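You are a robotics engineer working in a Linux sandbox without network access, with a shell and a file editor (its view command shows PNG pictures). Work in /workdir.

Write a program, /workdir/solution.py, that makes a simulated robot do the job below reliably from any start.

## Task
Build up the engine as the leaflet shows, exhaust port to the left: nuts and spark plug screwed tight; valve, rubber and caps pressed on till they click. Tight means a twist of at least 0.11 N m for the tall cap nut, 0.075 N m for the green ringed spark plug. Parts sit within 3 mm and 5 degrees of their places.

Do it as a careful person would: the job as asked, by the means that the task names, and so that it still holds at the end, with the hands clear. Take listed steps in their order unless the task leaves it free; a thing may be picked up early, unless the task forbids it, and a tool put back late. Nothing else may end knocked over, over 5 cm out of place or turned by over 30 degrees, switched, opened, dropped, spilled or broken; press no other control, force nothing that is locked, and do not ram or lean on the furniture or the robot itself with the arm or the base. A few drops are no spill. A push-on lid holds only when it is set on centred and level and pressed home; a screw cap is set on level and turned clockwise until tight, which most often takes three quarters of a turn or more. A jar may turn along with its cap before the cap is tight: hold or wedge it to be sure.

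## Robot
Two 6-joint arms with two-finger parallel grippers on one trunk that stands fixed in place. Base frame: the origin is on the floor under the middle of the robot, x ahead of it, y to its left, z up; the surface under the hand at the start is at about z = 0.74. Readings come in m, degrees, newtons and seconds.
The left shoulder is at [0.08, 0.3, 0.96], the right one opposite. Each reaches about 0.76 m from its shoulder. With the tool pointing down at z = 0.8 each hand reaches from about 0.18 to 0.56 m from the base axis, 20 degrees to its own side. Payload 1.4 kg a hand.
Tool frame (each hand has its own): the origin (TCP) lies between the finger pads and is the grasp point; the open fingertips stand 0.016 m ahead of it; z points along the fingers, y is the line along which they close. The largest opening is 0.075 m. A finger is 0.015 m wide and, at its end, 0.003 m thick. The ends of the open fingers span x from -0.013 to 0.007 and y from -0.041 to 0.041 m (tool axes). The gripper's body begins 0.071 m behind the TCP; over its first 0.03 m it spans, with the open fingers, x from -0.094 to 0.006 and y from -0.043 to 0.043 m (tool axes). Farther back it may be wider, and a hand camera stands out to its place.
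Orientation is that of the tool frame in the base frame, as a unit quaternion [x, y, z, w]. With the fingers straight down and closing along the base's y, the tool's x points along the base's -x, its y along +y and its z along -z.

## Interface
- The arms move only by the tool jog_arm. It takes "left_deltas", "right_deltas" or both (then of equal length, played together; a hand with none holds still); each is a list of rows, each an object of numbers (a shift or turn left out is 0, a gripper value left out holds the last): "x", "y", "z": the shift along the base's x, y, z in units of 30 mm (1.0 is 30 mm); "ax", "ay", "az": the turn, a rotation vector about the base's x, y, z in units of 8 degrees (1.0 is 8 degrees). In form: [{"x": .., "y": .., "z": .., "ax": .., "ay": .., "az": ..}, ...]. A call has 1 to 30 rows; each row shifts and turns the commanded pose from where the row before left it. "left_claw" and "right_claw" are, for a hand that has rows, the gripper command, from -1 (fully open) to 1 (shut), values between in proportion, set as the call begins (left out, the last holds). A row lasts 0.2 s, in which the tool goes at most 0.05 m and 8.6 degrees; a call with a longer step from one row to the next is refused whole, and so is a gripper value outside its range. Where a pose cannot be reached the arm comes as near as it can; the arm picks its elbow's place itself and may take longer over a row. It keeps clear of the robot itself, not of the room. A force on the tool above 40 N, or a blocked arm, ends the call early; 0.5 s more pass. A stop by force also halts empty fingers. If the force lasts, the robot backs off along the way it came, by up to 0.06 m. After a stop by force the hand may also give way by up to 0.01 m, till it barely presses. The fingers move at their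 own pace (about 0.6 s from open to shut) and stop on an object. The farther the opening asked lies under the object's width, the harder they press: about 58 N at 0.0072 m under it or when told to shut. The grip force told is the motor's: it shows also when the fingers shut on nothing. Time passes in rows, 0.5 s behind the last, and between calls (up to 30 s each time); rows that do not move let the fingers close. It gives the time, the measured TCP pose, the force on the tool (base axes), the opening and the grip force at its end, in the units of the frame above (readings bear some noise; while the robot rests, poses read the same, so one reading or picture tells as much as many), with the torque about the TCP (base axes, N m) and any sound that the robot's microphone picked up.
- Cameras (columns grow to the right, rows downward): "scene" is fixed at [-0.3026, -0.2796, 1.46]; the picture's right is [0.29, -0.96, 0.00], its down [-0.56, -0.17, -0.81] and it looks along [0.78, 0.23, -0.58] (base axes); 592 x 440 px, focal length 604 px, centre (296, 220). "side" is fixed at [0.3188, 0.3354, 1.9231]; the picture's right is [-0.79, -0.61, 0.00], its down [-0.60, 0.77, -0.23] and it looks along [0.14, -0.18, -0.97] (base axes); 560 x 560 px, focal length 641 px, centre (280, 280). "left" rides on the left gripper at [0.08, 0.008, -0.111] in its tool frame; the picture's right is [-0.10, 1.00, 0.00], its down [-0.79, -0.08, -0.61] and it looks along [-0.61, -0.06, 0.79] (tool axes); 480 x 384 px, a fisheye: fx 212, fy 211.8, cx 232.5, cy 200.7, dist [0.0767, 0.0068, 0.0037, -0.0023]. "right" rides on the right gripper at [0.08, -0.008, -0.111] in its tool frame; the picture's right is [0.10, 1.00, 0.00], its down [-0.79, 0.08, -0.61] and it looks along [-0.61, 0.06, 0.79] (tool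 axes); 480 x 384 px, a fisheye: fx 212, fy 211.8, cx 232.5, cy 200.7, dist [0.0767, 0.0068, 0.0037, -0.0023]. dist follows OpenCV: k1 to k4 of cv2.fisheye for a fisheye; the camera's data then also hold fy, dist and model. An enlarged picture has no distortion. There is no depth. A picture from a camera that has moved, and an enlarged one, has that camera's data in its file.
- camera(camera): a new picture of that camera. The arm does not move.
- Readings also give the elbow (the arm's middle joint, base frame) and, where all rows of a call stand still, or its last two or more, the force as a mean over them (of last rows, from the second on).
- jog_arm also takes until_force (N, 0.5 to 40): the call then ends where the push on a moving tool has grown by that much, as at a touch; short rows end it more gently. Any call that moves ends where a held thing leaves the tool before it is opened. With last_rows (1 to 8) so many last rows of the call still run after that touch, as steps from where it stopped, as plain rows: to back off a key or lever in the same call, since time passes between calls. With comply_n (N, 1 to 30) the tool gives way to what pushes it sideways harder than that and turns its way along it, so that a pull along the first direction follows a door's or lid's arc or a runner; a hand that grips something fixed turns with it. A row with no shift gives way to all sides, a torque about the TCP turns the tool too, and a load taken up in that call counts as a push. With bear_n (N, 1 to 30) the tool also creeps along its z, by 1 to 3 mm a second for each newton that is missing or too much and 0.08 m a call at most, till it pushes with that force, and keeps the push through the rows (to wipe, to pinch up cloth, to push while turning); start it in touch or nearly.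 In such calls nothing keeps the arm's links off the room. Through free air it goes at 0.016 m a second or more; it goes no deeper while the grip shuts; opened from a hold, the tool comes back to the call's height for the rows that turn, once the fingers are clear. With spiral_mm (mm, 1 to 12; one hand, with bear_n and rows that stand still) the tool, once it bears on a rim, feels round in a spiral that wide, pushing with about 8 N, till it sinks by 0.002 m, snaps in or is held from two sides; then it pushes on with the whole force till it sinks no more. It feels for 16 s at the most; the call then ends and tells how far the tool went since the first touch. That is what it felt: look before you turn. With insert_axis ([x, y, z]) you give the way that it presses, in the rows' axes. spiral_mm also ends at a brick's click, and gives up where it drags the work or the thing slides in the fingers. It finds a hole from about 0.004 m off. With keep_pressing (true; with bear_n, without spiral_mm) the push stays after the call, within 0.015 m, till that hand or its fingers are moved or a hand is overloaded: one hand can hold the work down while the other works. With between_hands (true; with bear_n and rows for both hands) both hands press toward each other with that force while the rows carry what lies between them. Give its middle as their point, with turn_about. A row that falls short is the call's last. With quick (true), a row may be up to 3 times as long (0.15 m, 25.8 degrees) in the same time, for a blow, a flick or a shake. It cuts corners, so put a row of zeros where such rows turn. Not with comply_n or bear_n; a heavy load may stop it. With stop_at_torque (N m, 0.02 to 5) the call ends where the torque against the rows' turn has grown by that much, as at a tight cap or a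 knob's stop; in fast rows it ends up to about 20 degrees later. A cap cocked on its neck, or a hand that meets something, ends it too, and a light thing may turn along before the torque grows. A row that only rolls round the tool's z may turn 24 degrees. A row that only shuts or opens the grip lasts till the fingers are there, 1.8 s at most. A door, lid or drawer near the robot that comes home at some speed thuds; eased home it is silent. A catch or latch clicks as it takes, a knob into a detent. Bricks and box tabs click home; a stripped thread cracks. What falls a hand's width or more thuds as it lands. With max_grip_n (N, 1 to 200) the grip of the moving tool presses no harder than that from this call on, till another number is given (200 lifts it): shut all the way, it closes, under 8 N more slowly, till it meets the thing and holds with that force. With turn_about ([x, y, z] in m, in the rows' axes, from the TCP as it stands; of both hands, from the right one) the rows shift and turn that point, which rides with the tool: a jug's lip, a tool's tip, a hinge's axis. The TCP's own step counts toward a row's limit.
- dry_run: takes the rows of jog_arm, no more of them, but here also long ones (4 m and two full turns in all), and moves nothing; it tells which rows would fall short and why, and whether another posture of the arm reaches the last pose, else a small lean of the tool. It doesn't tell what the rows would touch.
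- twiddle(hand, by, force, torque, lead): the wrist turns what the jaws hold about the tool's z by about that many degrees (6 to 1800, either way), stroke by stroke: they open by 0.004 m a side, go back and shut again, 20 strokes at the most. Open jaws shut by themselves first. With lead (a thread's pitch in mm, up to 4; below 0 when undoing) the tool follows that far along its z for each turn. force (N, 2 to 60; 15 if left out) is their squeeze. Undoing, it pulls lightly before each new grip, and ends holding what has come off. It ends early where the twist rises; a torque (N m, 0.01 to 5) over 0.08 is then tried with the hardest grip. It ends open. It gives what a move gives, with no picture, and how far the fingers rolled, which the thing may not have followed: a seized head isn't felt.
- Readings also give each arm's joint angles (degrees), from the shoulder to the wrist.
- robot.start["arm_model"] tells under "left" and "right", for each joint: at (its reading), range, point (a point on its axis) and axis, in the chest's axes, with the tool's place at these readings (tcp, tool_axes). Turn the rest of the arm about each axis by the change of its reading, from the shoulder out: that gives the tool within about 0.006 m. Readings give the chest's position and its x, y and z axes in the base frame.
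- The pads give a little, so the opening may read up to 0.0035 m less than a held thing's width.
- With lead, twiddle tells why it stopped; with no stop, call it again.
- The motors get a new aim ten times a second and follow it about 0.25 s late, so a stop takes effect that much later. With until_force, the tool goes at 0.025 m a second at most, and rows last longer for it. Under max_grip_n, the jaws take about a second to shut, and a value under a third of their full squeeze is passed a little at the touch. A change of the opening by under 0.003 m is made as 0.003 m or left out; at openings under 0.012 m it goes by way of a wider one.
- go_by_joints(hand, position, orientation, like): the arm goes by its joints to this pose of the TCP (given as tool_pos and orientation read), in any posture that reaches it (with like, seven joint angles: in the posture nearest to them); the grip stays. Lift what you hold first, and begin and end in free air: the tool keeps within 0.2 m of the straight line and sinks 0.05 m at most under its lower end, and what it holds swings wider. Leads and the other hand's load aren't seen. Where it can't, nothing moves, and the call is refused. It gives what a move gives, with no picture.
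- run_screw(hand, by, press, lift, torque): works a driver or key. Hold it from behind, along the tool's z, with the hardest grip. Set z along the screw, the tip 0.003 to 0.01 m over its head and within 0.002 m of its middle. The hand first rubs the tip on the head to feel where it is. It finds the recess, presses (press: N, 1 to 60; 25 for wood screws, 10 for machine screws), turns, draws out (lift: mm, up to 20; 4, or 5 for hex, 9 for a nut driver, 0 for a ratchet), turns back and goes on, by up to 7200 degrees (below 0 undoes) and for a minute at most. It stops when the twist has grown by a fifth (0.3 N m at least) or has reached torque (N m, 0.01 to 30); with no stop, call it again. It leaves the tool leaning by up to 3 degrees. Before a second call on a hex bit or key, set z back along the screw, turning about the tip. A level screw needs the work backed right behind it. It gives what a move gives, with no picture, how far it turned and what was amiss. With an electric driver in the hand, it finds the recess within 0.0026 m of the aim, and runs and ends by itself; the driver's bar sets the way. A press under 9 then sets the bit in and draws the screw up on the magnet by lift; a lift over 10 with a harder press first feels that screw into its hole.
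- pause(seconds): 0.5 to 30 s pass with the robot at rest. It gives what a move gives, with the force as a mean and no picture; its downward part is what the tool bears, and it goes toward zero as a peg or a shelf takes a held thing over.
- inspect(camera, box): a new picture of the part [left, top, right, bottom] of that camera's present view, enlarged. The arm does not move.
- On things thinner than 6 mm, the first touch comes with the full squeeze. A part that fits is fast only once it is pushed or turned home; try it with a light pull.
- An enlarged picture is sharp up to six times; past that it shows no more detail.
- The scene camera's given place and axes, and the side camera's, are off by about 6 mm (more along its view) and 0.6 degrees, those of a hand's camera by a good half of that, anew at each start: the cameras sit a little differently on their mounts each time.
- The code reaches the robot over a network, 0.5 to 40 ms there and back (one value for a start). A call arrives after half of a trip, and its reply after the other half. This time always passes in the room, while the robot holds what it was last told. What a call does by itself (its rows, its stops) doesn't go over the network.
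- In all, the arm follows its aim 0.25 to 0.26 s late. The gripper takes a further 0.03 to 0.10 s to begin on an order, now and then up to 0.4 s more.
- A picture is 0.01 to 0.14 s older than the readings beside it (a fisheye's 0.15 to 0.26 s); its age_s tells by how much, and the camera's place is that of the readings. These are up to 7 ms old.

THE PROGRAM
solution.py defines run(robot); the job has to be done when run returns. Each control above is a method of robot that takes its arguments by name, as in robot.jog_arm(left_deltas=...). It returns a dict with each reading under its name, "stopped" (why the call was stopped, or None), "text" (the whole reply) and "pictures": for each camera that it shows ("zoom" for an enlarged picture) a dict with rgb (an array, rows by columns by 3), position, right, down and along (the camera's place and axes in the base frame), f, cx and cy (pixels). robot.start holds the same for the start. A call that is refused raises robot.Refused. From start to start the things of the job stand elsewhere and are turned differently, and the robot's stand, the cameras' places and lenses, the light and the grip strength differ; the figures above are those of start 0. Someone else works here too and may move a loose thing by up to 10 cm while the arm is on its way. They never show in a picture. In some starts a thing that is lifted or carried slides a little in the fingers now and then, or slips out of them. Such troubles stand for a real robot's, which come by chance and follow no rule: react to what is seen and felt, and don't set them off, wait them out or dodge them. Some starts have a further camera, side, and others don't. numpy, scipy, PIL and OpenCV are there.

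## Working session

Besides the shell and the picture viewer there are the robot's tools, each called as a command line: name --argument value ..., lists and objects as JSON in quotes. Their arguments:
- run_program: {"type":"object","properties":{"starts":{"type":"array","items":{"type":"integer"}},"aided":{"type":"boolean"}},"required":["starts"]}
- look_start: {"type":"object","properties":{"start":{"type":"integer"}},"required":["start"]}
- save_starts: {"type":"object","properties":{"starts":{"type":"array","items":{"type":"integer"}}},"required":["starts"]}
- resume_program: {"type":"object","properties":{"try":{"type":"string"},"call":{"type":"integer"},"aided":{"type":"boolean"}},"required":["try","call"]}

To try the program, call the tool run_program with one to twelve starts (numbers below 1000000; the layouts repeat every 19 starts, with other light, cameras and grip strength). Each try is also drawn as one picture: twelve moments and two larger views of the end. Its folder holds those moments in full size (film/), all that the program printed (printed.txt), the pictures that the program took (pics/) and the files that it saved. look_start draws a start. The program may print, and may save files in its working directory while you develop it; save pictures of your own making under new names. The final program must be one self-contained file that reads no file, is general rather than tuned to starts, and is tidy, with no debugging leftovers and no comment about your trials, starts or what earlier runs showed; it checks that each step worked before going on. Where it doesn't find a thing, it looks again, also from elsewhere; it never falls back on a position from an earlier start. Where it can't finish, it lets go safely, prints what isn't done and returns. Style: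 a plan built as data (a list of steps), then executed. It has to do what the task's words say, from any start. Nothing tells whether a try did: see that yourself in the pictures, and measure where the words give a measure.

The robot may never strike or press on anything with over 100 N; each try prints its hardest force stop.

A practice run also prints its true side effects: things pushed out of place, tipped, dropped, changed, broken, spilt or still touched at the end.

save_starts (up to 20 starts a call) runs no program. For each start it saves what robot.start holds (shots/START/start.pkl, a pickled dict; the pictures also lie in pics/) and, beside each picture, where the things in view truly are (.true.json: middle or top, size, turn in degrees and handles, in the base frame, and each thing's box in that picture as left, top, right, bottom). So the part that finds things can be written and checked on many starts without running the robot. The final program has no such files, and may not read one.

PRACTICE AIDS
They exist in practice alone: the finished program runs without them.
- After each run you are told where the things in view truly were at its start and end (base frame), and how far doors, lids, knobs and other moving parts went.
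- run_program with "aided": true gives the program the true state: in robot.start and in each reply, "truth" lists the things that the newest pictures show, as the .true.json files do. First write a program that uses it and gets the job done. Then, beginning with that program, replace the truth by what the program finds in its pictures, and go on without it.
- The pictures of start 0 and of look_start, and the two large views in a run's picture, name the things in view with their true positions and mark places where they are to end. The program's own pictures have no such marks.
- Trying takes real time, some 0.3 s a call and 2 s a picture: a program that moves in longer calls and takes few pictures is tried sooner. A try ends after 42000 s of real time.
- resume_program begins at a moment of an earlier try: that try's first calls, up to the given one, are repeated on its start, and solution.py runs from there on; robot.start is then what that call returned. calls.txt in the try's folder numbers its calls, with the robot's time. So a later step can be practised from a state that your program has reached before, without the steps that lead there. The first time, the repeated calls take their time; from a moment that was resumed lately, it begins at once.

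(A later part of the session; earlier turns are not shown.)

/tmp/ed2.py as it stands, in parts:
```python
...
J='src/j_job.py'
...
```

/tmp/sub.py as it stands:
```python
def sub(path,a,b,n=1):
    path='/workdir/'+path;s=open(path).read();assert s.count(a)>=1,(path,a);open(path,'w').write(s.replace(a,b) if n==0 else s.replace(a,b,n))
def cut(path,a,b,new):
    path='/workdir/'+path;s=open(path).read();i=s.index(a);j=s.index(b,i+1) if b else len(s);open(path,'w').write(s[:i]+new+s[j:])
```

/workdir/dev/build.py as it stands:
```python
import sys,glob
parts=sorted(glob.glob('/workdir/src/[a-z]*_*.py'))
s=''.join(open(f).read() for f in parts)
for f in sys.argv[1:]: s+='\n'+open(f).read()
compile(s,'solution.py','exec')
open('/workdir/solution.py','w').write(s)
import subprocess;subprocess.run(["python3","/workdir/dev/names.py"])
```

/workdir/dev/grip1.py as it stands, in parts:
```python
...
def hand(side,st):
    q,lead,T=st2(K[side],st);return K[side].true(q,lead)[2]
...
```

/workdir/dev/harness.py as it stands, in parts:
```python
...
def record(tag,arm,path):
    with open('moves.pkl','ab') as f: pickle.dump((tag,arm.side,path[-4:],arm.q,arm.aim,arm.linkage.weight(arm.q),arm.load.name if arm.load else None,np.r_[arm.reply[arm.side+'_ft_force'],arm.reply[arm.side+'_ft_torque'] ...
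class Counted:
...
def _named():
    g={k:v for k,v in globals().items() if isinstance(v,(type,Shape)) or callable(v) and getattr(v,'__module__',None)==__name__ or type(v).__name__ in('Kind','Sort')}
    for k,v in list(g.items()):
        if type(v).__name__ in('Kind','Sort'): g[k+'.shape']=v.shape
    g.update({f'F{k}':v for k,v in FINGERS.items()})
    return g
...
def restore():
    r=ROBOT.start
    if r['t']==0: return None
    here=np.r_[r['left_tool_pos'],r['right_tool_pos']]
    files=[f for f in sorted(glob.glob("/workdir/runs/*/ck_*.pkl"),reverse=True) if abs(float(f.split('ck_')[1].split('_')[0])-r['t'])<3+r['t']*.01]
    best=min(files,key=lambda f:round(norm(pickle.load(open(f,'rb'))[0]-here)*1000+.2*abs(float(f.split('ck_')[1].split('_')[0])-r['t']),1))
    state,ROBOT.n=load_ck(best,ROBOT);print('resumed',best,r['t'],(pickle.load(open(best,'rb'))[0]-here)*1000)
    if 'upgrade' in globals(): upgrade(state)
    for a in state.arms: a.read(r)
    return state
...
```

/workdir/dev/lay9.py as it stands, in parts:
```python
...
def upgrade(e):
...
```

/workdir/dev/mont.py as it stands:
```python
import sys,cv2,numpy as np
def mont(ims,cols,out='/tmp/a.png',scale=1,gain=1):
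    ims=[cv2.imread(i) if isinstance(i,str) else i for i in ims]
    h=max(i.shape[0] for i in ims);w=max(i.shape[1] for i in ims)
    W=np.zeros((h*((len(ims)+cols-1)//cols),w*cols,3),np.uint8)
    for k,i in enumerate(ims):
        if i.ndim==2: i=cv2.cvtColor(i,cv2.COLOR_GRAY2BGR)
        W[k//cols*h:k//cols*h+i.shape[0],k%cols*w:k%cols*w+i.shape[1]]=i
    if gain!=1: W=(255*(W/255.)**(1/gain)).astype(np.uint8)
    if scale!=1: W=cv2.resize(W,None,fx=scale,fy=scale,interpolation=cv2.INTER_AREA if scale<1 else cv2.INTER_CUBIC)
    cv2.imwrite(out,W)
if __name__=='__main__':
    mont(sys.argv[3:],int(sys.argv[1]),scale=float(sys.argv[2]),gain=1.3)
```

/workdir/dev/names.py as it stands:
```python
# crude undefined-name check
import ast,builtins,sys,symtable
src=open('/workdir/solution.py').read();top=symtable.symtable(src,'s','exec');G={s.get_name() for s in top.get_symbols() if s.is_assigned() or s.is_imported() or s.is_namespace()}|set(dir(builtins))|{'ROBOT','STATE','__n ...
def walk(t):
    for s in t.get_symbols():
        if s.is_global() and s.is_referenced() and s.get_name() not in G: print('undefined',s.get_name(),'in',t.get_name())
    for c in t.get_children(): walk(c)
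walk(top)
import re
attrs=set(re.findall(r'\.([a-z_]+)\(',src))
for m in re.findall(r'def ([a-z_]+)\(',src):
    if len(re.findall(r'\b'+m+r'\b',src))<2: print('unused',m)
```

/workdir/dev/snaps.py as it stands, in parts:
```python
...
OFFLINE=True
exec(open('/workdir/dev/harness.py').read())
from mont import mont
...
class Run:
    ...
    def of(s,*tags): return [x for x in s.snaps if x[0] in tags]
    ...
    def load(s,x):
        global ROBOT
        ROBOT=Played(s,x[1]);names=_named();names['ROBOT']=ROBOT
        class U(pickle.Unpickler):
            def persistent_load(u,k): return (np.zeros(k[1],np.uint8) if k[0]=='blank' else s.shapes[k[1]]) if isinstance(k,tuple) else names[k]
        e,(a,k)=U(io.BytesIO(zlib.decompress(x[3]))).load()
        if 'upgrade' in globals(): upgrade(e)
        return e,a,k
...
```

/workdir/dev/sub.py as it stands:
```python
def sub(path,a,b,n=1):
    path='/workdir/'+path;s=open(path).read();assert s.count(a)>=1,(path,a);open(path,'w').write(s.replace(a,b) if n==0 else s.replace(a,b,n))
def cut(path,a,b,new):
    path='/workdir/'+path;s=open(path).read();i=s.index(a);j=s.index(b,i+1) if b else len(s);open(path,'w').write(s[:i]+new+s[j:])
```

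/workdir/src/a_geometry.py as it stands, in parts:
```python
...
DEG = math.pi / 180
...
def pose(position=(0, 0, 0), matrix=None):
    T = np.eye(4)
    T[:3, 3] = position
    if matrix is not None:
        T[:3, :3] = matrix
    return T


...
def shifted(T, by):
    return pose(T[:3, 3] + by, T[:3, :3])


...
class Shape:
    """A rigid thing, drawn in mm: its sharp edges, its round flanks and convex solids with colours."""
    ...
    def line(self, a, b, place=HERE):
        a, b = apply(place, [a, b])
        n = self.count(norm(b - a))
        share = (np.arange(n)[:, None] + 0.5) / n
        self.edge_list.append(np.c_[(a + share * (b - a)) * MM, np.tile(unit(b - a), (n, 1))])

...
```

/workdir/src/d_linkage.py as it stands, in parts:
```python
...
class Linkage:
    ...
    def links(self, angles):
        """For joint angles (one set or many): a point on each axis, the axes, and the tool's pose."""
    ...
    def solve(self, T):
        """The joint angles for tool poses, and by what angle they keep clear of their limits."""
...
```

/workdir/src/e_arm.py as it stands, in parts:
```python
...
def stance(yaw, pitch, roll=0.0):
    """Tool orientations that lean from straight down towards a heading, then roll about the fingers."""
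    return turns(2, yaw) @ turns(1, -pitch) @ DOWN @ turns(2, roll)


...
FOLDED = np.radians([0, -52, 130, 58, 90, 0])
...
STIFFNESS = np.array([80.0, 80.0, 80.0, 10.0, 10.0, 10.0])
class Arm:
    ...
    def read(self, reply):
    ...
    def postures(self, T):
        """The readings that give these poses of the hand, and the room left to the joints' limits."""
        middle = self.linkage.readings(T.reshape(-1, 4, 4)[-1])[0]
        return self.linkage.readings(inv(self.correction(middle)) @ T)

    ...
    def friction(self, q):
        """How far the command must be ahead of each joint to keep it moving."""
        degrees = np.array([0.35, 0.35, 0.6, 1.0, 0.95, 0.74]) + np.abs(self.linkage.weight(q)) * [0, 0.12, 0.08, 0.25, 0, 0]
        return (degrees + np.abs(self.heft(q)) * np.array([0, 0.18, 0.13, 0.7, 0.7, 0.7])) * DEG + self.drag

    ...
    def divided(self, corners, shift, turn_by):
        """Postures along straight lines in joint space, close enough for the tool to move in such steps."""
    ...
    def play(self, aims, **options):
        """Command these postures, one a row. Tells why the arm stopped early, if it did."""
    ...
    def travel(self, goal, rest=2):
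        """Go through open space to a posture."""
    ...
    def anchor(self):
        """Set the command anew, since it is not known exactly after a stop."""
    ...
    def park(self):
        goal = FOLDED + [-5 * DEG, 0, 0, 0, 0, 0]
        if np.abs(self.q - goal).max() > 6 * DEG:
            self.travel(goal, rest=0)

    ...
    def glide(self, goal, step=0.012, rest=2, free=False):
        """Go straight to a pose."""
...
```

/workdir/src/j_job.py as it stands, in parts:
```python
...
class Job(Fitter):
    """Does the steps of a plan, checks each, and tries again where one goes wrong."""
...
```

View /tmp/a.png

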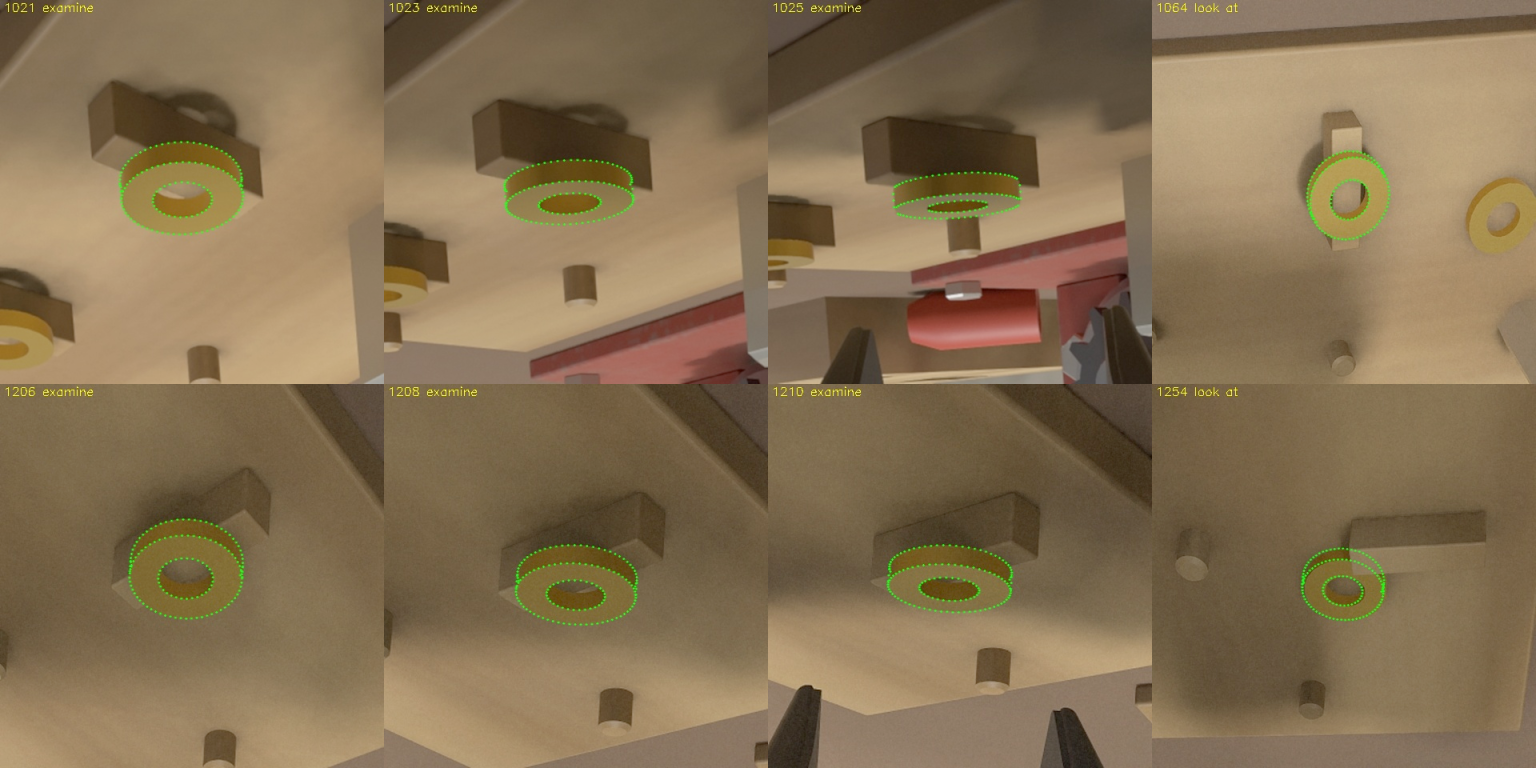

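```bash
cd /workdir/dev; cat > t51.py <<'E'
exec(open('snaps.py').read())
R=Run('058');last=None
for x in R.of('line_up'):
    if not (780<x[1]<860 or 905<x[1]<1000): continue
    e,a,k=R.load(x);arm=a[0]
    if last is not None and x[1]-last[0]==3: print(x[1],'dq',((arm.q-last[1])/DEG)[:4],'lead',((arm.aim-arm.q)/DEG)[:4],'fr',(arm.friction(arm.q)/DEG)[1:4],'boost',arm.boost[:4])
    else: print(x[1],arm.side,arm.load.name,'droop',arm.droop/DEG,'drag',arm.drag/DEG)
    last=x[1],arm.q
E
python3 t51.py | sed 's/  */ /g'
```

```text
783 right barrel droop [-0.18 -0.58 0.22 -0.33 -0.09 -0.02] drag [-0.24 -0.17 0.1 0.12 -0.09 -0.13]
786 dq [-0.03 -0.04 -0.01 1.55] lead [ 0.07 -0.5 0.2 -0.64] fr [1.94 1.5 1.79] boost [2.2 1.52 2.02 1.4 ]
789 dq [ 0.11 1.24 -3.26 -0.32] lead [ 0.21 0.27 1.94 -0.04] fr [1.98 1.52 1.85] boost [2.2 1.34 1.77 1.4 ]
792 dq [-0.09 -0.97 2.6 -0.32] lead [ 0.13 -0.7 0.83 0.28] fr [1.95 1.51 1.81] boost [2.2 1.34 1.77 1.4 ]
795 dq [ 0.18 -0.6 1.62 0.02] lead [ 0.2 -1.25 0.18 0.14] fr [1.93 1.5 1.79] boost [2.2 1.34 1.56 1.4 ]
798 dq [-0.03 -0.09 -3.73 -0.08] lead [ 0.31 -1.12 2.15 0.4 ] fr [1.96 1.52 1.88] boost [2.2 1.34 1.37 1.4 ]
801 dq [-0.11 0.11 2.03 1.38] lead [ 0.14 -0.11 0.76 -0.99] fr [1.94 1.51 1.8 ] boost [2.2 1.34 1.37 1.4 ]
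804 dq [ 0.03 1.99 -2.69 -0.29] lead [ 0.11 0.01 1.25 -0.62] fr [1.99 1.51 1.82] boost [2.2 1.18 1.21 1.4 ]
807 dq [ 0.03 -1.44 2.55 -1.33] lead [ 0.06 -0.52 0.79 0.96] fr [1.96 1.51 1.83] boost [2.2 1.18 1.21 1.4 ]
810 dq [0. 0.01 0.03 1.43] lead [ 0.06 -0.58 0.7 -0.74] fr [1.95 1.5 1.79] boost [2.2 1.18 1.21 1.4 ]
813 dq [-0.01 -0. -0.02 -0.02] lead [ 0.07 -0.58 0.71 -0.81] fr [1.95 1.5 1.79] boost [2.2 1.18 1.21 1.4 ]
816 dq [-0.11 2.02 0.01 -0. ] lead [ 0.15 1.73 0.38 -0.13] fr [1.98 1.49 1.74] boost [2.2 1.18 1.21 1.4 ]
820 right barrel droop [-0.18 -0.58 0.22 -0.33 -0.09 -0.02] drag [-0.24 -0.17 0.1 0.12 -0.09 -0.13]
823 dq [ 0.13 -0.03 -0.05 0.07] lead [ 0.12 -1.28 1.11 -0.22] fr [1.96 1.51 1.8 ] boost [2.2 1.33 1.37 1.4 ]
826 dq [ 0.06 -0.01 0. 0.01] lead [ 0.14 -1.25 1.1 -0.3 ] fr [1.96 1.51 1.8 ] boost [2.2 1.33 1.37 1.4 ]
829 dq [ 0.01 0. -0. -0.01] lead [ 0.19 -1.24 1.09 -0.36] fr [1.96 1.51 1.8 ] boost [2.2 1.33 1.37 1.4 ]
832 dq [-0.1 -0.05 0.06 -0.07] lead [ 0.29 -1.17 1.03 -0.37] fr [1.95 1.51 1.8 ] boost [2.2 1.33 1.37 1.4 ]
835 dq [-0.08 -0.01 -0.03 0.08] lead [ 0.27 -1.15 1.05 -0.53] fr [1.95 1.51 1.8 ] boost [2.2 1.33 1.37 1.4 ]
838 dq [-0.04 -0.01 -0. 0. ] lead [ 0.21 -1.13 1.04 -0.64] fr [1.95 1.51 1.8 ] boost [2.2 1.33 1.37 1.4 ]
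841 dq [ 0. -0.02 -0.01 0. ] lead [ 0.18 -1.1 1.03 -0.76] fr [1.95 1.51 1.8 ] boost [2.2 1.33 1.37 1.4 ]
844 dq [-0.01 -0.01 0. 0.01] lead [ 0.19 -1.08 1.01 -0.9 ] fr [1.95 1.51 1.8 ] boost [2.2 1.33 1.37 1.4 ]
847 dq [ 0. -0.01 -0. 0. ] lead [ 0.18 -1.07 0.99 -1.05] fr [1.95 1.51 1.8 ] boost [2.2 1.33 1.37 1.4 ]
850 dq [ 0.04 1.29 0.05 -0.2 ] lead [ 0.15 0.26 0.95 -0.81] fr [1.97 1.5 1.77] boost [2.2 1.17 1.37 1.4 ]
853 dq [-0. -0.72 0.13 -0.06] lead [ 0.19 -1.37 0.9 -0.94] fr [1.96 1.5 1.79] boost [2.2 1.17 1.37 1.4 ]
856 dq [ 0.01 -0.01 -0.01 -0. ] lead [ 0.17 -1.31 1.1 -1.12] fr [1.96 1.5 1.79] boost [2.2 1.32 1.54 1.4 ]
859 dq [-0.06 1.04 0.04 -0.07] lead [ 0.14 2.42 0.57 -0.09] fr [1.97 1.5 1.77] boost [2.2 1.32 1.54 1.4 ]
909 left head gasket droop [-0.11 -0.51 0.13 -0.28 -0.09 -0.04] drag [-0.06 -0.21 -0.03 0.21 -0.12 -0.22]
912 dq [ 0. -0.14 -1.16 -0.13] lead [ 0.31 -2.31 -0.02 -1.87] fr [1.69 1.08 1.41] boost [1.79 1.4 0.85 1.39]
915 dq [ 0.01 -0.34 1. -0.43] lead [ 0.3 -1.97 0.54 -1.44] fr [1.69 1.08 1.41] boost [1.79 1.4 0.85 1.39]
918 dq [-0. -0.03 0. 0.01] lead [ 0.3 -1.94 0.54 -1.45] fr [1.69 1.08 1.41] boost [1.79 1.4 0.85 1.39]
921 dq [ 0.02 -0.05 0.05 -0.02] lead [ 0.29 -1.89 0.48 -1.43] fr [1.69 1.08 1.41] boost [1.79 1.4 0.85 1.39]
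924 dq [ 0.01 -0.01 -0.01 -0.01] lead [ 0.28 -1.88 0.49 -1.42] fr [1.69 1.08 1.41] boost [1.79 1.4 0.85 1.39]
927 dq [-0.04 1.18 -0.06 -0. ] lead [ 0.32 0.27 0.55 -1.42] fr [1.7 1.08 1.41] boost [1.79 1.23 0.85 1.39]
930 dq [ 0.06 -0.12 0. 0.01] lead [ 0.27 -1.59 0.55 -1.44] fr [1.7 1.08 1.41] boost [1.79 1.39 0.85 1.39]
933 dq [-0. -0.64 0.04 -0.04] lead [ 0.27 -0.91 0.51 -1.39] fr [1.69 1.08 1.41] boost [1.79 1.39 0.85 1.39]
936 dq [-0.02 1.71 -0.04 0.06] lead [ 0.15 1.35 0.29 -0.76] fr [1.71 1.08 1.4 ] boost [1.79 1.39 0.85 1.39]
975 left head droop [-0.12 -0.51 0.11 -0.19 -0.1 -0.06] drag [-0.07 -0.2 -0.1 0.12 -0.1 -0.19]
978 dq [ 0.03 0.57 -0.63 0.04] lead [ 0.07 0.99 -1.02 0.25] fr [2. 1.17 1.61] boost [2.2 1.39 0.85 1.57]
981 dq [ 0. -0.01 -0.02 -0.02] lead [ 0.06 1. -1.08 0.28] fr [2. 1.17 1.61] boost [2.2 1.39 0.96 1.57]
984 dq [ 0.01 -0. -0.02 -0.02] lead [ 0.05 1. -1. 0.32] fr [2. 1.17 1.61] boost [2.2 1.39 1.09 1.57]
987 dq [ 0.04 0.03 -0.1 -0.01] lead [ 0.01 0.96 -0.89 0.35] fr [2. 1.17 1.61] boost [2.2 1.39 1.23 1.57]
990 dq [-0. -0.01 -0.03 -0.02] lead [ 0.02 0.96 -0.96 0.4 ] fr [2. 1.17 1.61] boost [2.2 1.39 1.39 1.57]
993 dq [ 0.06 -1.01 0.02 0.02] lead [-0.05 -0.51 -0.98 0.31] fr [1.99 1.17 1.62] boost [2.2 1.22 1.39 1.57]
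996 dq [-0.14 0.85 -0.06 0.07] lead [ 0.09 1. -0.93 0.25] fr [2. 1.17 1.61] boost [2.2 1.22 1.39 1.57]
999 dq [ 0.05 1.03 -0.07 -0.09] lead [-0.01 2.35 -0.37 0.35] fr [2.01 1.17 1.6 ] boost [2.2 1.22 1.39 1.57]
```

```bash
cd /workdir/dev; cat >> harness.py <<'E'
def from_snap(run,n):
    """state of the last snapshot taken at call n of a run"""
    import io,zlib
    def every(path):
        with open(f'/workdir/runs/{run}/{path}','rb') as f:
            while 1:
                try: yield pickle.load(f)
                except EOFError: return
    shapes=[]
    for d in every('shapes.pkl'): o=Shape.__new__(Shape);o.__dict__.update(d);shapes.append(o)
    x=[x for x in every('snaps.pkl') if x[1]==n][0];names=_named();names['ROBOT']=ROBOT
    class U(pickle.Unpickler):
        def persistent_load(u,k): return (np.zeros(k[1],np.uint8) if k[0]=='blank' else shapes[k[1]]) if isinstance(k,tuple) else names[k]
    e,(a,k)=U(io.BytesIO(zlib.decompress(x[3]))).load();ROBOT.n=n
    if 'upgrade' in globals(): upgrade(e)
    for arm in e.arms: arm.read(ROBOT.start)
    return e,a
E
python3 - <<'E'
from sub import *
sub('dev/harness.py',"    if r['t']==0: return None\n","    if r['t']==0: return None\n    if 'SNAP' in globals(): return from_snap(*SNAP)[0]\n")
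E
cat > exp25.py <<'E'
SNAP=('058_start9',780)
def script(robot,e):
    rng=np.random.default_rng(1);rec=[]
    def session(arm,name,count):
        base=arm.q.copy()
        for k in range(count):
            fr=arm.friction(arm.q)-arm.drag;q=arm.q.copy();before=arm.aim-q
            way=np.where(rng.random(6)<np.clip(.5-(q-base)/(4*DEG),0,1),1,-1)
            rows=1+(k%3==2);amp=way*fr*rng.uniform(.8,2.4 if rows==1 else 1.8,6)*(rng.random(6)<.7)
            arm.play([q+amp]*rows+[q])
            rec.append((name,rows,q,before,amp,fr,arm.q-q))
    arm=[a for a in e.arms if a.load is not None][0]
    arm.other.park()
    arm.glide(shifted(arm.hand.T,.04*Z))
    session(arm,'barrel',200)
    q=arm.q;arm.other.travel(q+[25*DEG,0,0,0,0,0]) if False else None
    o=arm.other;T=pose((.5,.2,.95),stance(0.,40*DEG));o.travel(o.postures(T)[0])
    session(o,'empty',250)
    pickle.dump(rec,open('pulses.pkl','wb'))
E
python3 - <<'E'
exec(open('snaps.py').read())
R=Run('058');print([(x[0],x[1]) for x in R.snaps if 770<x[1]<790])
E
python3 build.py harness.py exp25.py; sed -n '779,782p' ../runs/058_start9/calls.txt
```

```text
[('examine_load', 775), ('examine_load', 777), ('orient', 779), ('orient', 780), ('examine_load', 781), ('line_up', 783), ('line_up', 786), ('line_up', 789)]
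undefined upgrade in restore
undefined upgrade in from_snap
unused prepare
unused work
unused __getattr__
unused pack
779 814.0 s jog_arm
780 814.0 s inspect
781 814.1 s inspect
782 814.2 s inspect
```

resume_program --try "058_start9" --call 780

```text
start 9: the program ran to its end; ended at 1348 s after 453 calls; force stops 0; side effects: engine barrel is still touched; picture: runs/059_start9/film.png
truly, at the start (base frame, m): base gasket middle [0.32, 0.125, 0.755], turned -105.0 degrees; copper head gasket middle [0.351, 0.241, 0.755], turned -105.0 degrees; finned barrel middle [0.511, 0.103, 0.777], turned 93.0 degrees; cylinder head middle [0.511, 0.3, 0.756], turned -16.0 degrees; hollow dowel middle [0.662, 0.052, 0.748], turned -68.0 degrees; hollow dowel middle [0.408, -0.37, 0.748], turned -119.0 degrees; thick washer middle [0.308, -0.025, 0.756], turned -90.0 degrees; thick washer middle [0.308, -0.075, 0.756], turned -90.0 degrees; thick washer middle [0.308, -0.125, 0.756], turned -90.0 degrees; thick washer middle [0.308, -0.175, 0.756], turned -90.0 degrees; tall cap nut middle [0.392, -0.057, 0.752], turned 65.0 degrees; tall cap nut middle [0.405, -0.104, 0.747], turned -170.0 degrees; tall cap nut middle [0.35, -0.125, 0.761], turned -90.0 degrees; tall cap nut middle [0.293, -0.274, 0.747], turned -171.0 degrees; green ringed spark plug middle [0.586, -0.253, 0.75], turned -114.0 degrees; plug cap middle [0.474, -0.322, 0.75], turned -133.0 degrees
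truly, at the end (base frame, m): base gasket middle [0.489, -0.091, 0.833], turned -90.0 degrees; copper head gasket middle [0.351, 0.241, 0.755], turned -105.0 degrees; finned barrel middle [0.651, 0.006, 0.967], turned -86.0 degrees; cylinder head middle [0.511, 0.3, 0.756], turned -16.0 degrees; hollow dowel middle [0.461, -0.061, 0.835], turned -123.0 degrees; hollow dowel middle [0.519, -0.119, 0.835], turned -36.0 degrees; thick washer middle [0.308, -0.025, 0.756], turned -90.0 degrees; thick washer middle [0.308, -0.075, 0.756], turned -90.0 degrees; thick washer middle [0.308, -0.125, 0.756], turned -90.0 degrees; thick washer middle [0.308, -0.175, 0.756], turned -90.0 degrees; tall cap nut middle [0.392, -0.057, 0.752], turned 65.0 degrees; tall cap nut middle [0.405, -0.104, 0.747], turned -170.0 degrees; tall cap nut middle [0.35, -0.125, 0.761], turned -90.0 degrees; tall cap nut middle [0.293, -0.274, 0.747], turned -171.0 degrees; green ringed spark plug middle [0.586, -0.253, 0.75], turned -114.0 degrees; plug cap middle [0.474, -0.322, 0.75], turned -133.0 degrees
```

```bash
cd /workdir/dev; cat > t52.py <<'E'
import pickle,numpy as np,cv2
rec=pickle.load(open('/workdir/runs/059_start9/pulses.pkl','rb'));D=np.pi/180
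im=np.full((4*230,6*250,3),255,np.uint8)
for r,(name,rows) in enumerate([('empty',1),('empty',2),('barrel',1),('barrel',2)]):
    for j in range(6):
        ox,oy=j*250+125,r*230+115
        for g in range(-3,4): cv2.line(im,(ox+g*40,oy-110),(ox+g*40,oy+110),(200,200,200) if g else (0,0,0));cv2.line(im,(ox-120,oy+g*36),(ox+120,oy+g*36),(200,200,200) if g else (0,0,0))
        for x in rec:
            if x[:2]==(name,rows): cv2.circle(im,(int(ox+x[4][j]/x[5][j]*40),int(oy-np.clip(x[6][j]/D*72,-112,112))),2,(255,0,0) if x[3][j]*x[4][j]>0 else (0,0,255),-1)
        cv2.putText(im,f'{name} {rows} j{j} fr {np.mean([x[5][j] for x in rec if x[0]==name])/D:.2f}',(j*250+3,r*230+14),0,.45,(0,0,0))
cv2.imwrite('/tmp/a.png',im)
E
python3 t52.py; cat ../runs/059_start9/log.txt | tail -3
```

```text
(no output)
```

View /tmp/a.png

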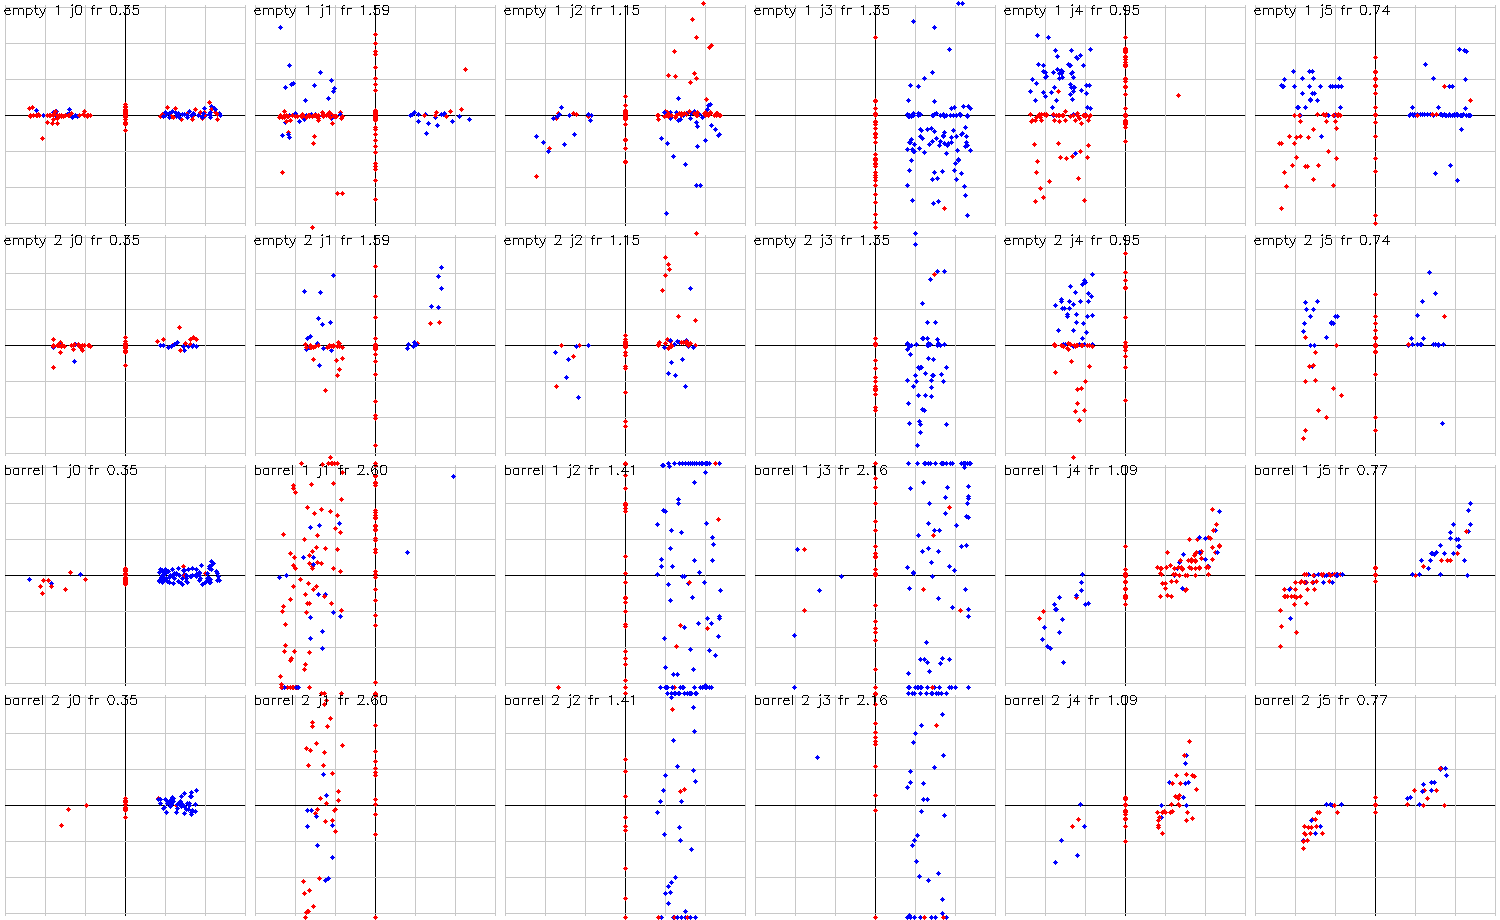

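```bash
cd /workdir/dev; cut -d'|' -f2 ../runs/059_start9/replies.txt | sed 's/[0-9.]\+/N/g' | cut -c1-200 | sort | uniq -c | sort -rn | head -5; grep -n "reach" ../runs/059_start9/replies.txt | head -2 | cut -c1-300; python3 - <<'E'
import pickle,numpy as np
np.set_printoptions(precision=2,suppress=True,linewidth=170)
rec=pickle.load(open('/workdir/runs/059_start9/pulses.pkl','rb'));D=np.pi/180
for x in rec[:14]+rec[200:216]: print(x[0][0],x[1],(x[2]/D)[1:5],'amp',(x[4]/D)[1:5],'dq',(x[6]/D)[1:5])
E
```

```text
    130  t: N / left joints allow a turn about the tool's z of: [N, -N] / stops so far: N
     70  t: N / right joints allow a turn about the tool's z of: [N, N] / stops so far: N / stopped in row N (right hand): the arm was blocked; the commanded pose is now the measured one
     69  t: N / right joints allow a turn about the tool's z of: [N, N] / stops so far: N
     57  t: N / left hand out of reach, approached as far as the arm can: row N (row N: the arm would meet the other arm; short by N m and N degrees) / left joints allow a turn about the tool's z of: [N, -N] 
     50  t: N / left hand out of reach, approached as far as the arm can: row N (row N: the arm would meet the other arm; short by N m and N degrees) / left joints allow a turn about the tool's z of: [N, N] /
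32:812 jog_arm {'right_deltas': 3} stopped=stopped in row 2 (right hand): the arm was blocked; the commanded pose is now the measured one | t: 855.5 / right hand out of reach, approached as far as the arm can: row 1 (row 1: the arm is stretched; short by 0.026 m and 5.0 degrees) / right joints allow
34:814 jog_arm {'right_deltas': 2} stopped=stopped in row 2 (right hand): the arm was blocked; the commanded pose is now the measured one | t: 858.6 / right hand out of reach, approached as far as the arm can: row 2 (row 2: the arm is stretched; short by 0.013 m and 2.0 degrees) / right joints allow
b 1 [ 29.49  50.31  63.53 109.99] amp [-0.    2.28 -1.43  2.35] dq [ 0.   -0.31 -0.02  0.22]
b 1 [ 29.49  50.    63.51 110.21] amp [ 4.19 -2.26  0.   -1.24] dq [ 1.37 -2.32 -0.01  0.01]
b 2 [ 30.86  47.68  63.5  110.22] amp [-0.    2.23  0.   -1.53] dq [ 0.01 -1.77 -0.07 -0.3 ]
b 1 [ 30.88  45.91  63.42 109.92] amp [ 1.76  0.   -0.   -2.48] dq [ 0.32 -1.07  0.03 -0.61]
b 1 [ 31.19  44.84  63.45 109.31] amp [-4.82  0.    2.14 -2.34] dq [-0.01 -1.17  0.32 -0.51]
b 2 [ 31.19  43.67  63.77 108.81] amp [-3.11  0.    2.77  1.66] dq [-0.06 -2.07  1.11  0.11]
b 1 [ 31.13  41.6   64.88 108.91] amp [-0.    0.    2.71  2.12] dq [-0.04 -1.79  0.55  0.1 ]
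b 1 [ 31.09  39.82  65.43 109.01] amp [-4.39  2.79 -3.77  2.  ] dq [-0.17 -0.61 -0.84 -0.01]
b 2 [ 30.92  39.21  64.59 109.  ] amp [-2.59  1.48 -0.    1.05] dq [ 0.02 -1.36  0.54 -0.  ]
b 1 [ 30.94  37.84  65.13 109.  ] amp [-5.11  2.71 -2.65  0.  ] dq [-0.04 -1.53 -0.22 -0.  ]
b 1 [ 30.9   36.31  64.91 108.99] amp [-0.    2.9  -3.48  2.35] dq [ 0.36 -3.95  0.36  0.12]
b 2 [ 31.27  32.36  65.27 109.12] amp [-0.    1.87 -0.   -1.76] dq [ 0.74 -4.16  0.93 -0.49]
b 1 [ 32.    28.2   66.2  108.62] amp [-3.44  1.36 -4.08  1.37] dq [ 0.66 -4.39  0.35 -0.01]
b 1 [ 32.67  23.82  66.56 108.61] amp [-2.92  0.   -3.8  -1.32] dq [ 0.69 -2.81 -0.49 -0.32]
e 1 [16.1  99.25 24.76 81.13] amp [ 1.9  -1.77 -0.    1.27] dq [-0.12  0.11 -0.69  0.27]
e 1 [15.98 99.36 24.07 81.4 ] amp [ 3.02 -0.    1.41 -1.21] dq [-0.02  0.03 -0.47  0.  ]
e 2 [15.97 99.38 23.6  81.4 ] amp [-1.33 -1.96  1.81 -1.4 ] dq [-0.43 -0.1  -0.43  0.01]
e 1 [15.54 99.28 23.17 81.41] amp [-0.    1.49  1.19 -1.7 ] dq [ 0.    0.22 -0.48 -0.01]
e 1 [15.54 99.51 22.69 81.4 ] amp [0. 0. 0. 0.] dq [-0.02 -0.01 -0.6   0.1 ]
e 2 [15.52 99.49 22.09 81.49] amp [-1.39 -1.29  1.38 -0.77] dq [-0.21 -0.   -0.7   0.  ]
e 1 [15.31 99.49 21.39 81.5 ] amp [-2.21 -1.37  2.63 -0.  ] dq [-0.4   0.01 -0.89  0.  ]
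e 1 [14.91 99.5  20.5  81.5 ] amp [1.33 1.95 1.92 0.  ] dq [ 0.01  0.57 -0.23  0.01]
e 2 [ 14.92 100.07  20.27  81.51] amp [ 1.51 -1.03  2.3  -1.09] dq [ 0.02 -0.   -0.31  0.  ]
e 1 [ 14.94 100.07  19.96  81.51] amp [-0.    1.28  1.1  -0.  ] dq [-0.01  0.03 -0.77  0.28]
e 1 [ 14.93 100.1   19.19  81.79] amp [ 2.15 -0.96  3.09 -0.94] dq [-0.03 -0.   -0.49  0.01]
e 2 [ 14.9  100.09  18.7   81.8 ] amp [ 0.   -1.8   1.64 -1.47] dq [-0.   -0.   -0.7   0.01]
e 1 [ 14.9  100.09  18.    81.81] amp [ 2.48 -1.94  2.93 -0.89] dq [ 0.02 -0.04 -0.44  0.11]
e 1 [ 14.92 100.05  17.55  81.92] amp [ 3.08 -1.48  0.   -0.  ] dq [ 0.07  0.02 -0.68  0.1 ]
e 2 [ 15.   100.07  16.88  82.02] amp [ 1.48 -1.37  1.86 -1.3 ] dq [ 0.01 -0.02 -0.72  0.01]
e 1 [ 15.01 100.05  16.16  82.02] amp [ 2.55 -0.    1.87 -0.82] dq [-0.03  0.04 -0.36  0.09]
```

```bash
cd /workdir/dev; grep -n "stopped=[^N]\|go_by" ../runs/056_start9/replies.txt ../runs/058_start9/replies.txt | cut -c1-150; cat > t53.py <<'E'
exec(open('snaps.py').read())
R=Run('058')
def lead_of(arm):
    w=np.r_[arm.reply[arm.side+'_ft_force'],arm.reply[arm.side+'_ft_torque']]
    p,a,T=arm.linkage.links(arm.q);J=np.vstack([np.cross(a,T[:3,3]-p).T,a.T])
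    return -J.T@w/STIFFNESS
for x in R.snaps[::9]:
    e,a,k=R.load(x)
    print(x[1],' | '.join(f"{(a.command-a.q)/DEG} {(lead_of(a)-(a.command-a.q))/DEG}".replace('  ',' ').replace('  ',' ') for a in e.arms))
E
python3 t53.py
```

```text
../runs/056_start9/replies.txt:981:981 jog_arm {'right_deltas': 11} stopped=stopped in row 11 (right hand): the arm was blocked; the commanded pose is
../runs/056_start9/replies.txt:983:983 jog_arm {'right_deltas': 4} stopped=stopped in row 4 (right hand): the arm was blocked; the commanded pose is n
../runs/056_start9/replies.txt:984:984 go_by_joints {'hand': 'right', 'position': [0.5363, 0.16, 0.8331], 'orientation': [-0.44690370262700796, 0.7588
../runs/056_start9/replies.txt:1696:1696 go_by_joints {'hand': 'right', 'position': [0.4958, -0.1102, 1.0441], 'orientation': [-0.007000577571475454, 
706 [-0.18 0.58 0.82 -1.9 1.01 0.11] [-0.09 -0.04 -0.46 2.8 -0.41 0.24] | [-0.13 0.79 0.07 0.48 -0.07 0.03] [ 0.05 -1.99 -2.34 -15.09 0.32 0.87]
743 [ 0.15 -2.38 -1.27 -0.8 0.08 0.24] [-0.26 0.32 0.1 0.88 0.51 -0.36] | [-2.21 -1.15 1.56 -1.95 -2.38 -2. ] [ 1.93 1.63 -0.42 4.7 4.52 1.03]
779 [-0.69 1.01 0.68 -1.17 1.06 0.37] [ 0.31 -0.27 -0.02 2.66 -0.7 0.06] | [-0.12 -3.36 -0.62 -4.75 1.85 -0.53] [ 0.38 0.77 -1.56 -1.84 -0.24 0.32]
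801 [-0.69 1.01 0.68 -1.17 1.06 0.37] [ 0.31 -0.27 -0.02 2.66 -0.7 0.06] | [-0.04 -2.78 -0.6 -4.91 1.74 -0.71] [-0.37 0.76 -1.15 -0.46 1.32 -0.19]
826 [-0.69 1.01 0.68 -1.17 1.06 0.37] [ 0.31 -0.27 -0.02 2.66 -0.7 0.06] | [-0.04 -3.93 -0.26 -4.24 1.73 -0.58] [ 0.02 1.87 -0.46 6.75 0.69 -0.75]
853 [-0.69 1.01 0.68 -1.17 1.06 0.37] [ 0.31 -0.27 -0.02 2.66 -0.7 0.06] | [ 0.01 -4.05 -0.45 -4.82 1.6 -0.57] [-0.13 2.01 -0.38 6.34 0.82 -0.57]
877 [-0.69 1.01 0.68 -1.17 1.06 0.37] [ 0.31 -0.27 -0.02 2.66 -0.7 0.06] | [-0.04 0.47 0.34 0.17 -0.02 0.04] [ 0.56 -1.46 -2.73 -15.06 -0.8 1.19]
905 [-0.14 0.46 0.24 -2.44 -0.88 -0.52] [-0.07 -1.19 -1.5 -6.52 1.14 -1.12] | [-0.72 0.7 1.14 -1.2 0.28 -0.87] [ 0.6 -0.06 -0.49 2.19 1.86 0.27]
927 [ 0.21 -0.24 0.68 -1.7 -0.72 0.37] [-0.02 0.02 -0.82 1.21 -0.13 -0.45] | [-0.72 0.7 1.14 -1.2 0.28 -0.87] [ 0.6 -0.06 -0.49 2.19 1.86 0.27]
954 [ 0.33 -1.95 0.67 -0.6 -1.38 -1.34] [ 1.4 2.25 1.08 10.93 -2.52 2.78] | [-1.02 -0.25 1.25 1.72 0.31 -1. ] [ 1.21 0.55 -0.67 0.2 -1.62 1.61]
978 [-0.05 -0.71 -1.71 -1.96 -1.15 0.52] [ -0.79 -1.96 -1.5 -13.89 2.18 -2.24] | [-0.25 0.64 -1.35 1.8 0.3 -1.43] [-0.19 -1.22 -0.37 -8.03 1.68 0.22]
1007 [-0.11 0.8 -1.59 1.73 -0.24 -0.14] [ -0.82 -1.94 -0.06 -10.69 2.23 -0.82] | [-0.25 0.64 -1.35 1.8 0.3 -1.43] [-0.19 -1.22 -0.37 -8.03 1.68 0.22]
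1032 [-0.07 -1.76 -1.06 1.09 -0.05 -0.1 ] [ 0. 0.04 -0.3 -6.18 -0.3 0.06] | [-1.02 0.1 -1.12 1.5 -0.82 -1.01] [ 0.67 -0.52 -0.31 -6.99 3.42 0.11]
1079 [ 0.52 -0.58 1.01 1.46 1.99 2.56] [-0.24 1. -0.11 1.97 -4.2 -1.54] | [-0.12 -1.51 -0.46 1.05 -0.11 0.26] [-0. 1.05 0.51 1.55 1.61 -0.99]
1102 [-0.68 0.59 0.44 -0.43 0.28 -0.88] [0.41 0.8 0.61 4.37 1.45 0.98] | [-0.32 -0.56 3.08 -1.1 -0.06 -0.01] [ -0.95 -1.18 -5.72 -17.96 0.47 -3.23]
1126 [-1.19 -0.06 1.1 1.38 0.54 0.18] [ 0.81 0.46 -0.46 0.44 2.2 -0.5 ] | [-0.27 -1.93 -0.07 0.62 -0.32 -0.1 ] [ 0.22 1.07 -0.69 -1.94 -1.13 0.29]
1148 [-1.13 0.57 1.01 -1.41 -0.25 -0.75] [ 0.65 0.29 -0.23 4.32 2.03 0.94] | [-0.39 -0.45 -0.38 0.71 -0.26 -0.43] [ -0.29 -0.74 -1.54 -10.33 0.87 -1.05]
1168 [-0.86 0.29 -1.34 1.65 -1.06 -0.85] [ 0.47 -0.7 -0.05 -6.94 3.93 -0.25] | [ 0.29 0.81 1.6 -1.7 0.83 0.7 ] [ 0.02 -0.12 -1. 3.04 -1.96 -0.06]
1193 [-0.55 0.9 1.12 -2.41 0.72 -0.82] [-0.03 0.1 0.04 6.32 0.75 1.16] | [-0.33 0.44 0.5 0.11 -0.31 -0.26] [ 0.09 -0.76 -1.83 -9.52 0.58 -1.39]
1225 [ 0.15 -1.1 1.13 -2.94 0.83 0.56] [ 0.16 1.33 -0.43 4.05 -3.24 0.48] | [-0.28 0.87 -0.43 0.6 1.27 1.2 ] [ 0.17 -1.41 -1.24 -8.34 -0.52 0.45]
1273 [-0.88 0.79 0.88 -1.34 -0.06 -0.97] [0.29 0.45 0.23 5.39 2.03 1.07] | [-0.1 0.61 2.07 -2.17 -0.9 -0.49] [ 0.33 -0.32 -2.16 -0.42 0.58 -0.47]
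1295 [-0.33 -0.09 -1.19 1.7 -0.39 -0.42] [ 0.04 -0.3 -0.13 -6.9 2.49 -0.53] | [ 0.49 -2.86 2.02 -1.49 1.37 1.32] [-0.79 3.79 0.39 19.29 -0.37 -2.68]
1318 [ 0.12 -0.89 0.91 -2.03 0.88 0.77] [ 0.08 1.2 -0.08 3.73 -2.57 0.17] | [-0.03 1.34 0.3 -0.76 -0.63 0.5 ] [ 0.17 -1.32 -1.02 -5.02 -0.19 -0.14]
1343 [ 0.12 -0.89 0.91 -2.03 0.88 0.77] [ 0.08 1.2 -0.08 3.73 -2.57 0.17] | [-0.22 -2.58 -0.53 0.69 0.21 0.02] [-0.11 1.41 0.1 1.82 3.6 -0.38]
1361 [-0.4 0.77 -1.1 -1.93 0.5 -0.8 ] [ 0.3 -0.97 -0.27 -4.71 -0.9 -0.45] | [-0.32 -2.32 -0.65 0.08 -1.04 0.55] [ 0.53 1.04 -0.18 -1.72 -1.45 -0.11]
1384 [-0.4 0.77 -1.1 -1.93 0.5 -0.8 ] [ 0.3 -0.97 -0.27 -4.71 -0.9 -0.45] | [-0.48 -1.65 1.64 -2. -0. 1. ] [ 1.39 1.97 -0.12 9.33 -3.16 0.37]
1413 [-0.6 -0.86 1.26 1.53 -1.44 0.47] [ 0.73 1.32 -0.2 3. -0.01 0.23] | [-0.27 1.82 -1.72 1.67 -0.88 -0.59] [ -0.73 -2.23 0.18 -10.76 1.2 2.23]
1434 [-0.46 0.82 -0.77 -2.24 0.62 -0.8 ] [ 0.01 -0.88 -0.25 -2.91 -0.19 -0.41] | [-0.02 1.07 1.59 -2.12 0.82 -0.27] [ 0.23 -0.27 -1.03 2.91 0.2 -0.55]
```

```bash
cd /workdir; sed -n '/def __init__(self, start/,/def links/p' src/d_linkage.py; sed -n '/^class Eyes/,/def place/p;/def get_bearings/,$p' src/f_start.py; grep -n "anchor\|adrift" src/*.py | cut -c1-110; head -3 runs/056_start9/replies.txt | cut -c1-200
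```

```text
    def __init__(self, start, side):
        model = start["arm_model"][side]
        rest = np.radians(model["at"])[JOINTS]
        points, axes = np.array(model["point"])[JOINTS], unit(np.array(model["axis"])[JOINTS])
        wrist = points[4] + axes[4] * np.dot(points[5] - points[4], axes[4])
        steps = np.diff(np.vstack([points[:4], wrist]), axis=0)
        self.bars = (steps[:, 2] + 1j * (steps @ np.cross(axes[1], Z))) * np.exp(-1j * np.r_[0, np.cumsum(rest[1:4])])
        self.foot = points[0] + start["chest position"]
        self.tip = np.array(model["tool_axes"]) @ (model["tcp"] - wrist)
        self.limits = np.radians(model["range"])[JOINTS]
        self.limits[0] = -100 * DEG, 100 * DEG
        self.errors, self.spread = USUAL_ERRORS.copy(), np.diag(ERROR_SPREAD ** 2)
        own = self.solve(pose(np.add(model["tcp"], start["chest position"]), np.array(model["tool_axes"]).T))[0]
        self.signs = np.sign(np.sum(self.links(own)[1] * axes, 1))
        self.zeros = np.round((own - self.signs * rest) / math.pi) * math.pi

    def angles(self, told, position):
        """The joint angles from their rounded readings, refined by the tool's position."""
        q = self.zeros + self.signs * np.radians(told)[JOINTS]
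        points, axes, T = self.links(q)
        J = np.cross(axes, T[:3, 3] - points).T
        return q + J.T @ np.linalg.solve(J @ J.T + 0.1 ** 2 * np.eye(3), position - T[:3, 3])

    def links(self, angles):
class Eyes:
    """What the two hand cameras find out about the arms and the engine."""

    def __init__(self, robot):
        self.robot, self.room = robot, Room()
        self.arms = [Arm(robot, side, self.room) for side in ("left", "right")]
        self.arms[0].other, self.arms[1].other = self.arms[::-1]
        self.engine, self.sightings = None, []

    def place(self, x, y, z=0.0):
    def get_bearings(self):
        """Lift the hands, find the engine and learn the errors of the arms and cameras."""
        for arm in self.arms:
            arm.glide(pose(arm.hand.T[:3, 3] + [-0.01, 0, 0.13], stance(0.0, 8 * DEG)), step=0.03)
            if not find_mount(arm):
                arm.glide(shifted(arm.hand.T, [-0.04, 0, 0.02]), step=0.03)
                find_mount(arm)
            arm.jaws(0.06)
        self.set_engine(self.find_engine())
        self.room.bodies = [self.engine, Body("unknown", unknown_shape(), np.eye(4), self.engine)]
        for arm in self.arms:
            arm.other.park()
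            self.study(arm)


src/e_arm.py:118:        self.adrift, self.boost, self.clicks, self.bench = False, np.full(6, 1.1), 0, None
src/e_arm.py:150:        anchor = self.linkage.links(self.fixed_at)[2]
src/e_arm.py:151:        return blend(anchor, self.fix @ anchor, share) @ inv(anchor)
src/e_arm.py:285:                self.adrift = True
src/e_arm.py:312:        if self.adrift:
src/e_arm.py:313:            self.anchor()
src/e_arm.py:319:    def anchor(self):
src/e_arm.py:327:        self.command, self.adrift = self.q, False
src/e_arm.py:411:        if self.adrift:
src/e_arm.py:412:            self.anchor()
1 jog_arm {'left_deltas': 7} stopped=None | t: 2.0 / left joints allow a turn about the tool's z of: [120.0, -120.0]
2 jog_arm {'left_deltas': 3, 'left_claw': -0.8666666666666669, 'max_grip_n': 200} stopped=None | t: 3.1 / left joints allow a turn about the tool's z of: [120.0, -120.0]
3 inspect {'camera': 'left', 'box': [122.46557649270184, 98.40309709042027, 339.98211179174825, 317.1781439728471]} stopped=None | 1.89 times; it has an f, cx and cy of its own
```

```bash
cd /workdir/dev; cat > exp26.py <<'E'
def script(robot,e):
    e=Job(robot)
    def band(arm,q):
        out=[]
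        for s in (1,-1):
            d=s*np.array([1,-1,1,-1,1,1])*5*DEG
            arm.play(np.vstack([arm.divided([arm.aim,q+d],.04,8*DEG)[1:],np.linspace(q+d,q,6),q,q]));out.append((arm.q-q)/DEG)
        print(arm.side,(q/DEG).round()[1:4],'centre',(out[0]+out[1])/2,'half',abs(out[0]-out[1])/2)
    for arm in e.arms:
        arm.droop=np.zeros(6)
        arm.glide(pose(arm.hand.T[:3, 3] + [-0.01, 0, 0.13], stance(0.0, 8 * DEG)), step=0.03)
        sg=1 if arm.side=='left' else -1
        Q=[arm.linkage.solve(pose(p,stance(-sg*y*DEG,l*DEG)))[0] for p,y,l in (((.45,sg*.25,1.05),0,40),((.66,sg*.15,1.03),15,45),((.35,sg*.2,1.1),20,60))]
        for q in Q: band(arm,q)
        for k in range(2):
            arm.anchor();print('anchored')
            for q in Q: band(arm,q)
        arm.play(arm.divided([arm.aim,FOLDED],.04,8*DEG)[1:])
E
python3 build.py harness.py exp26.py >/dev/null
```

```text
(no output)
```

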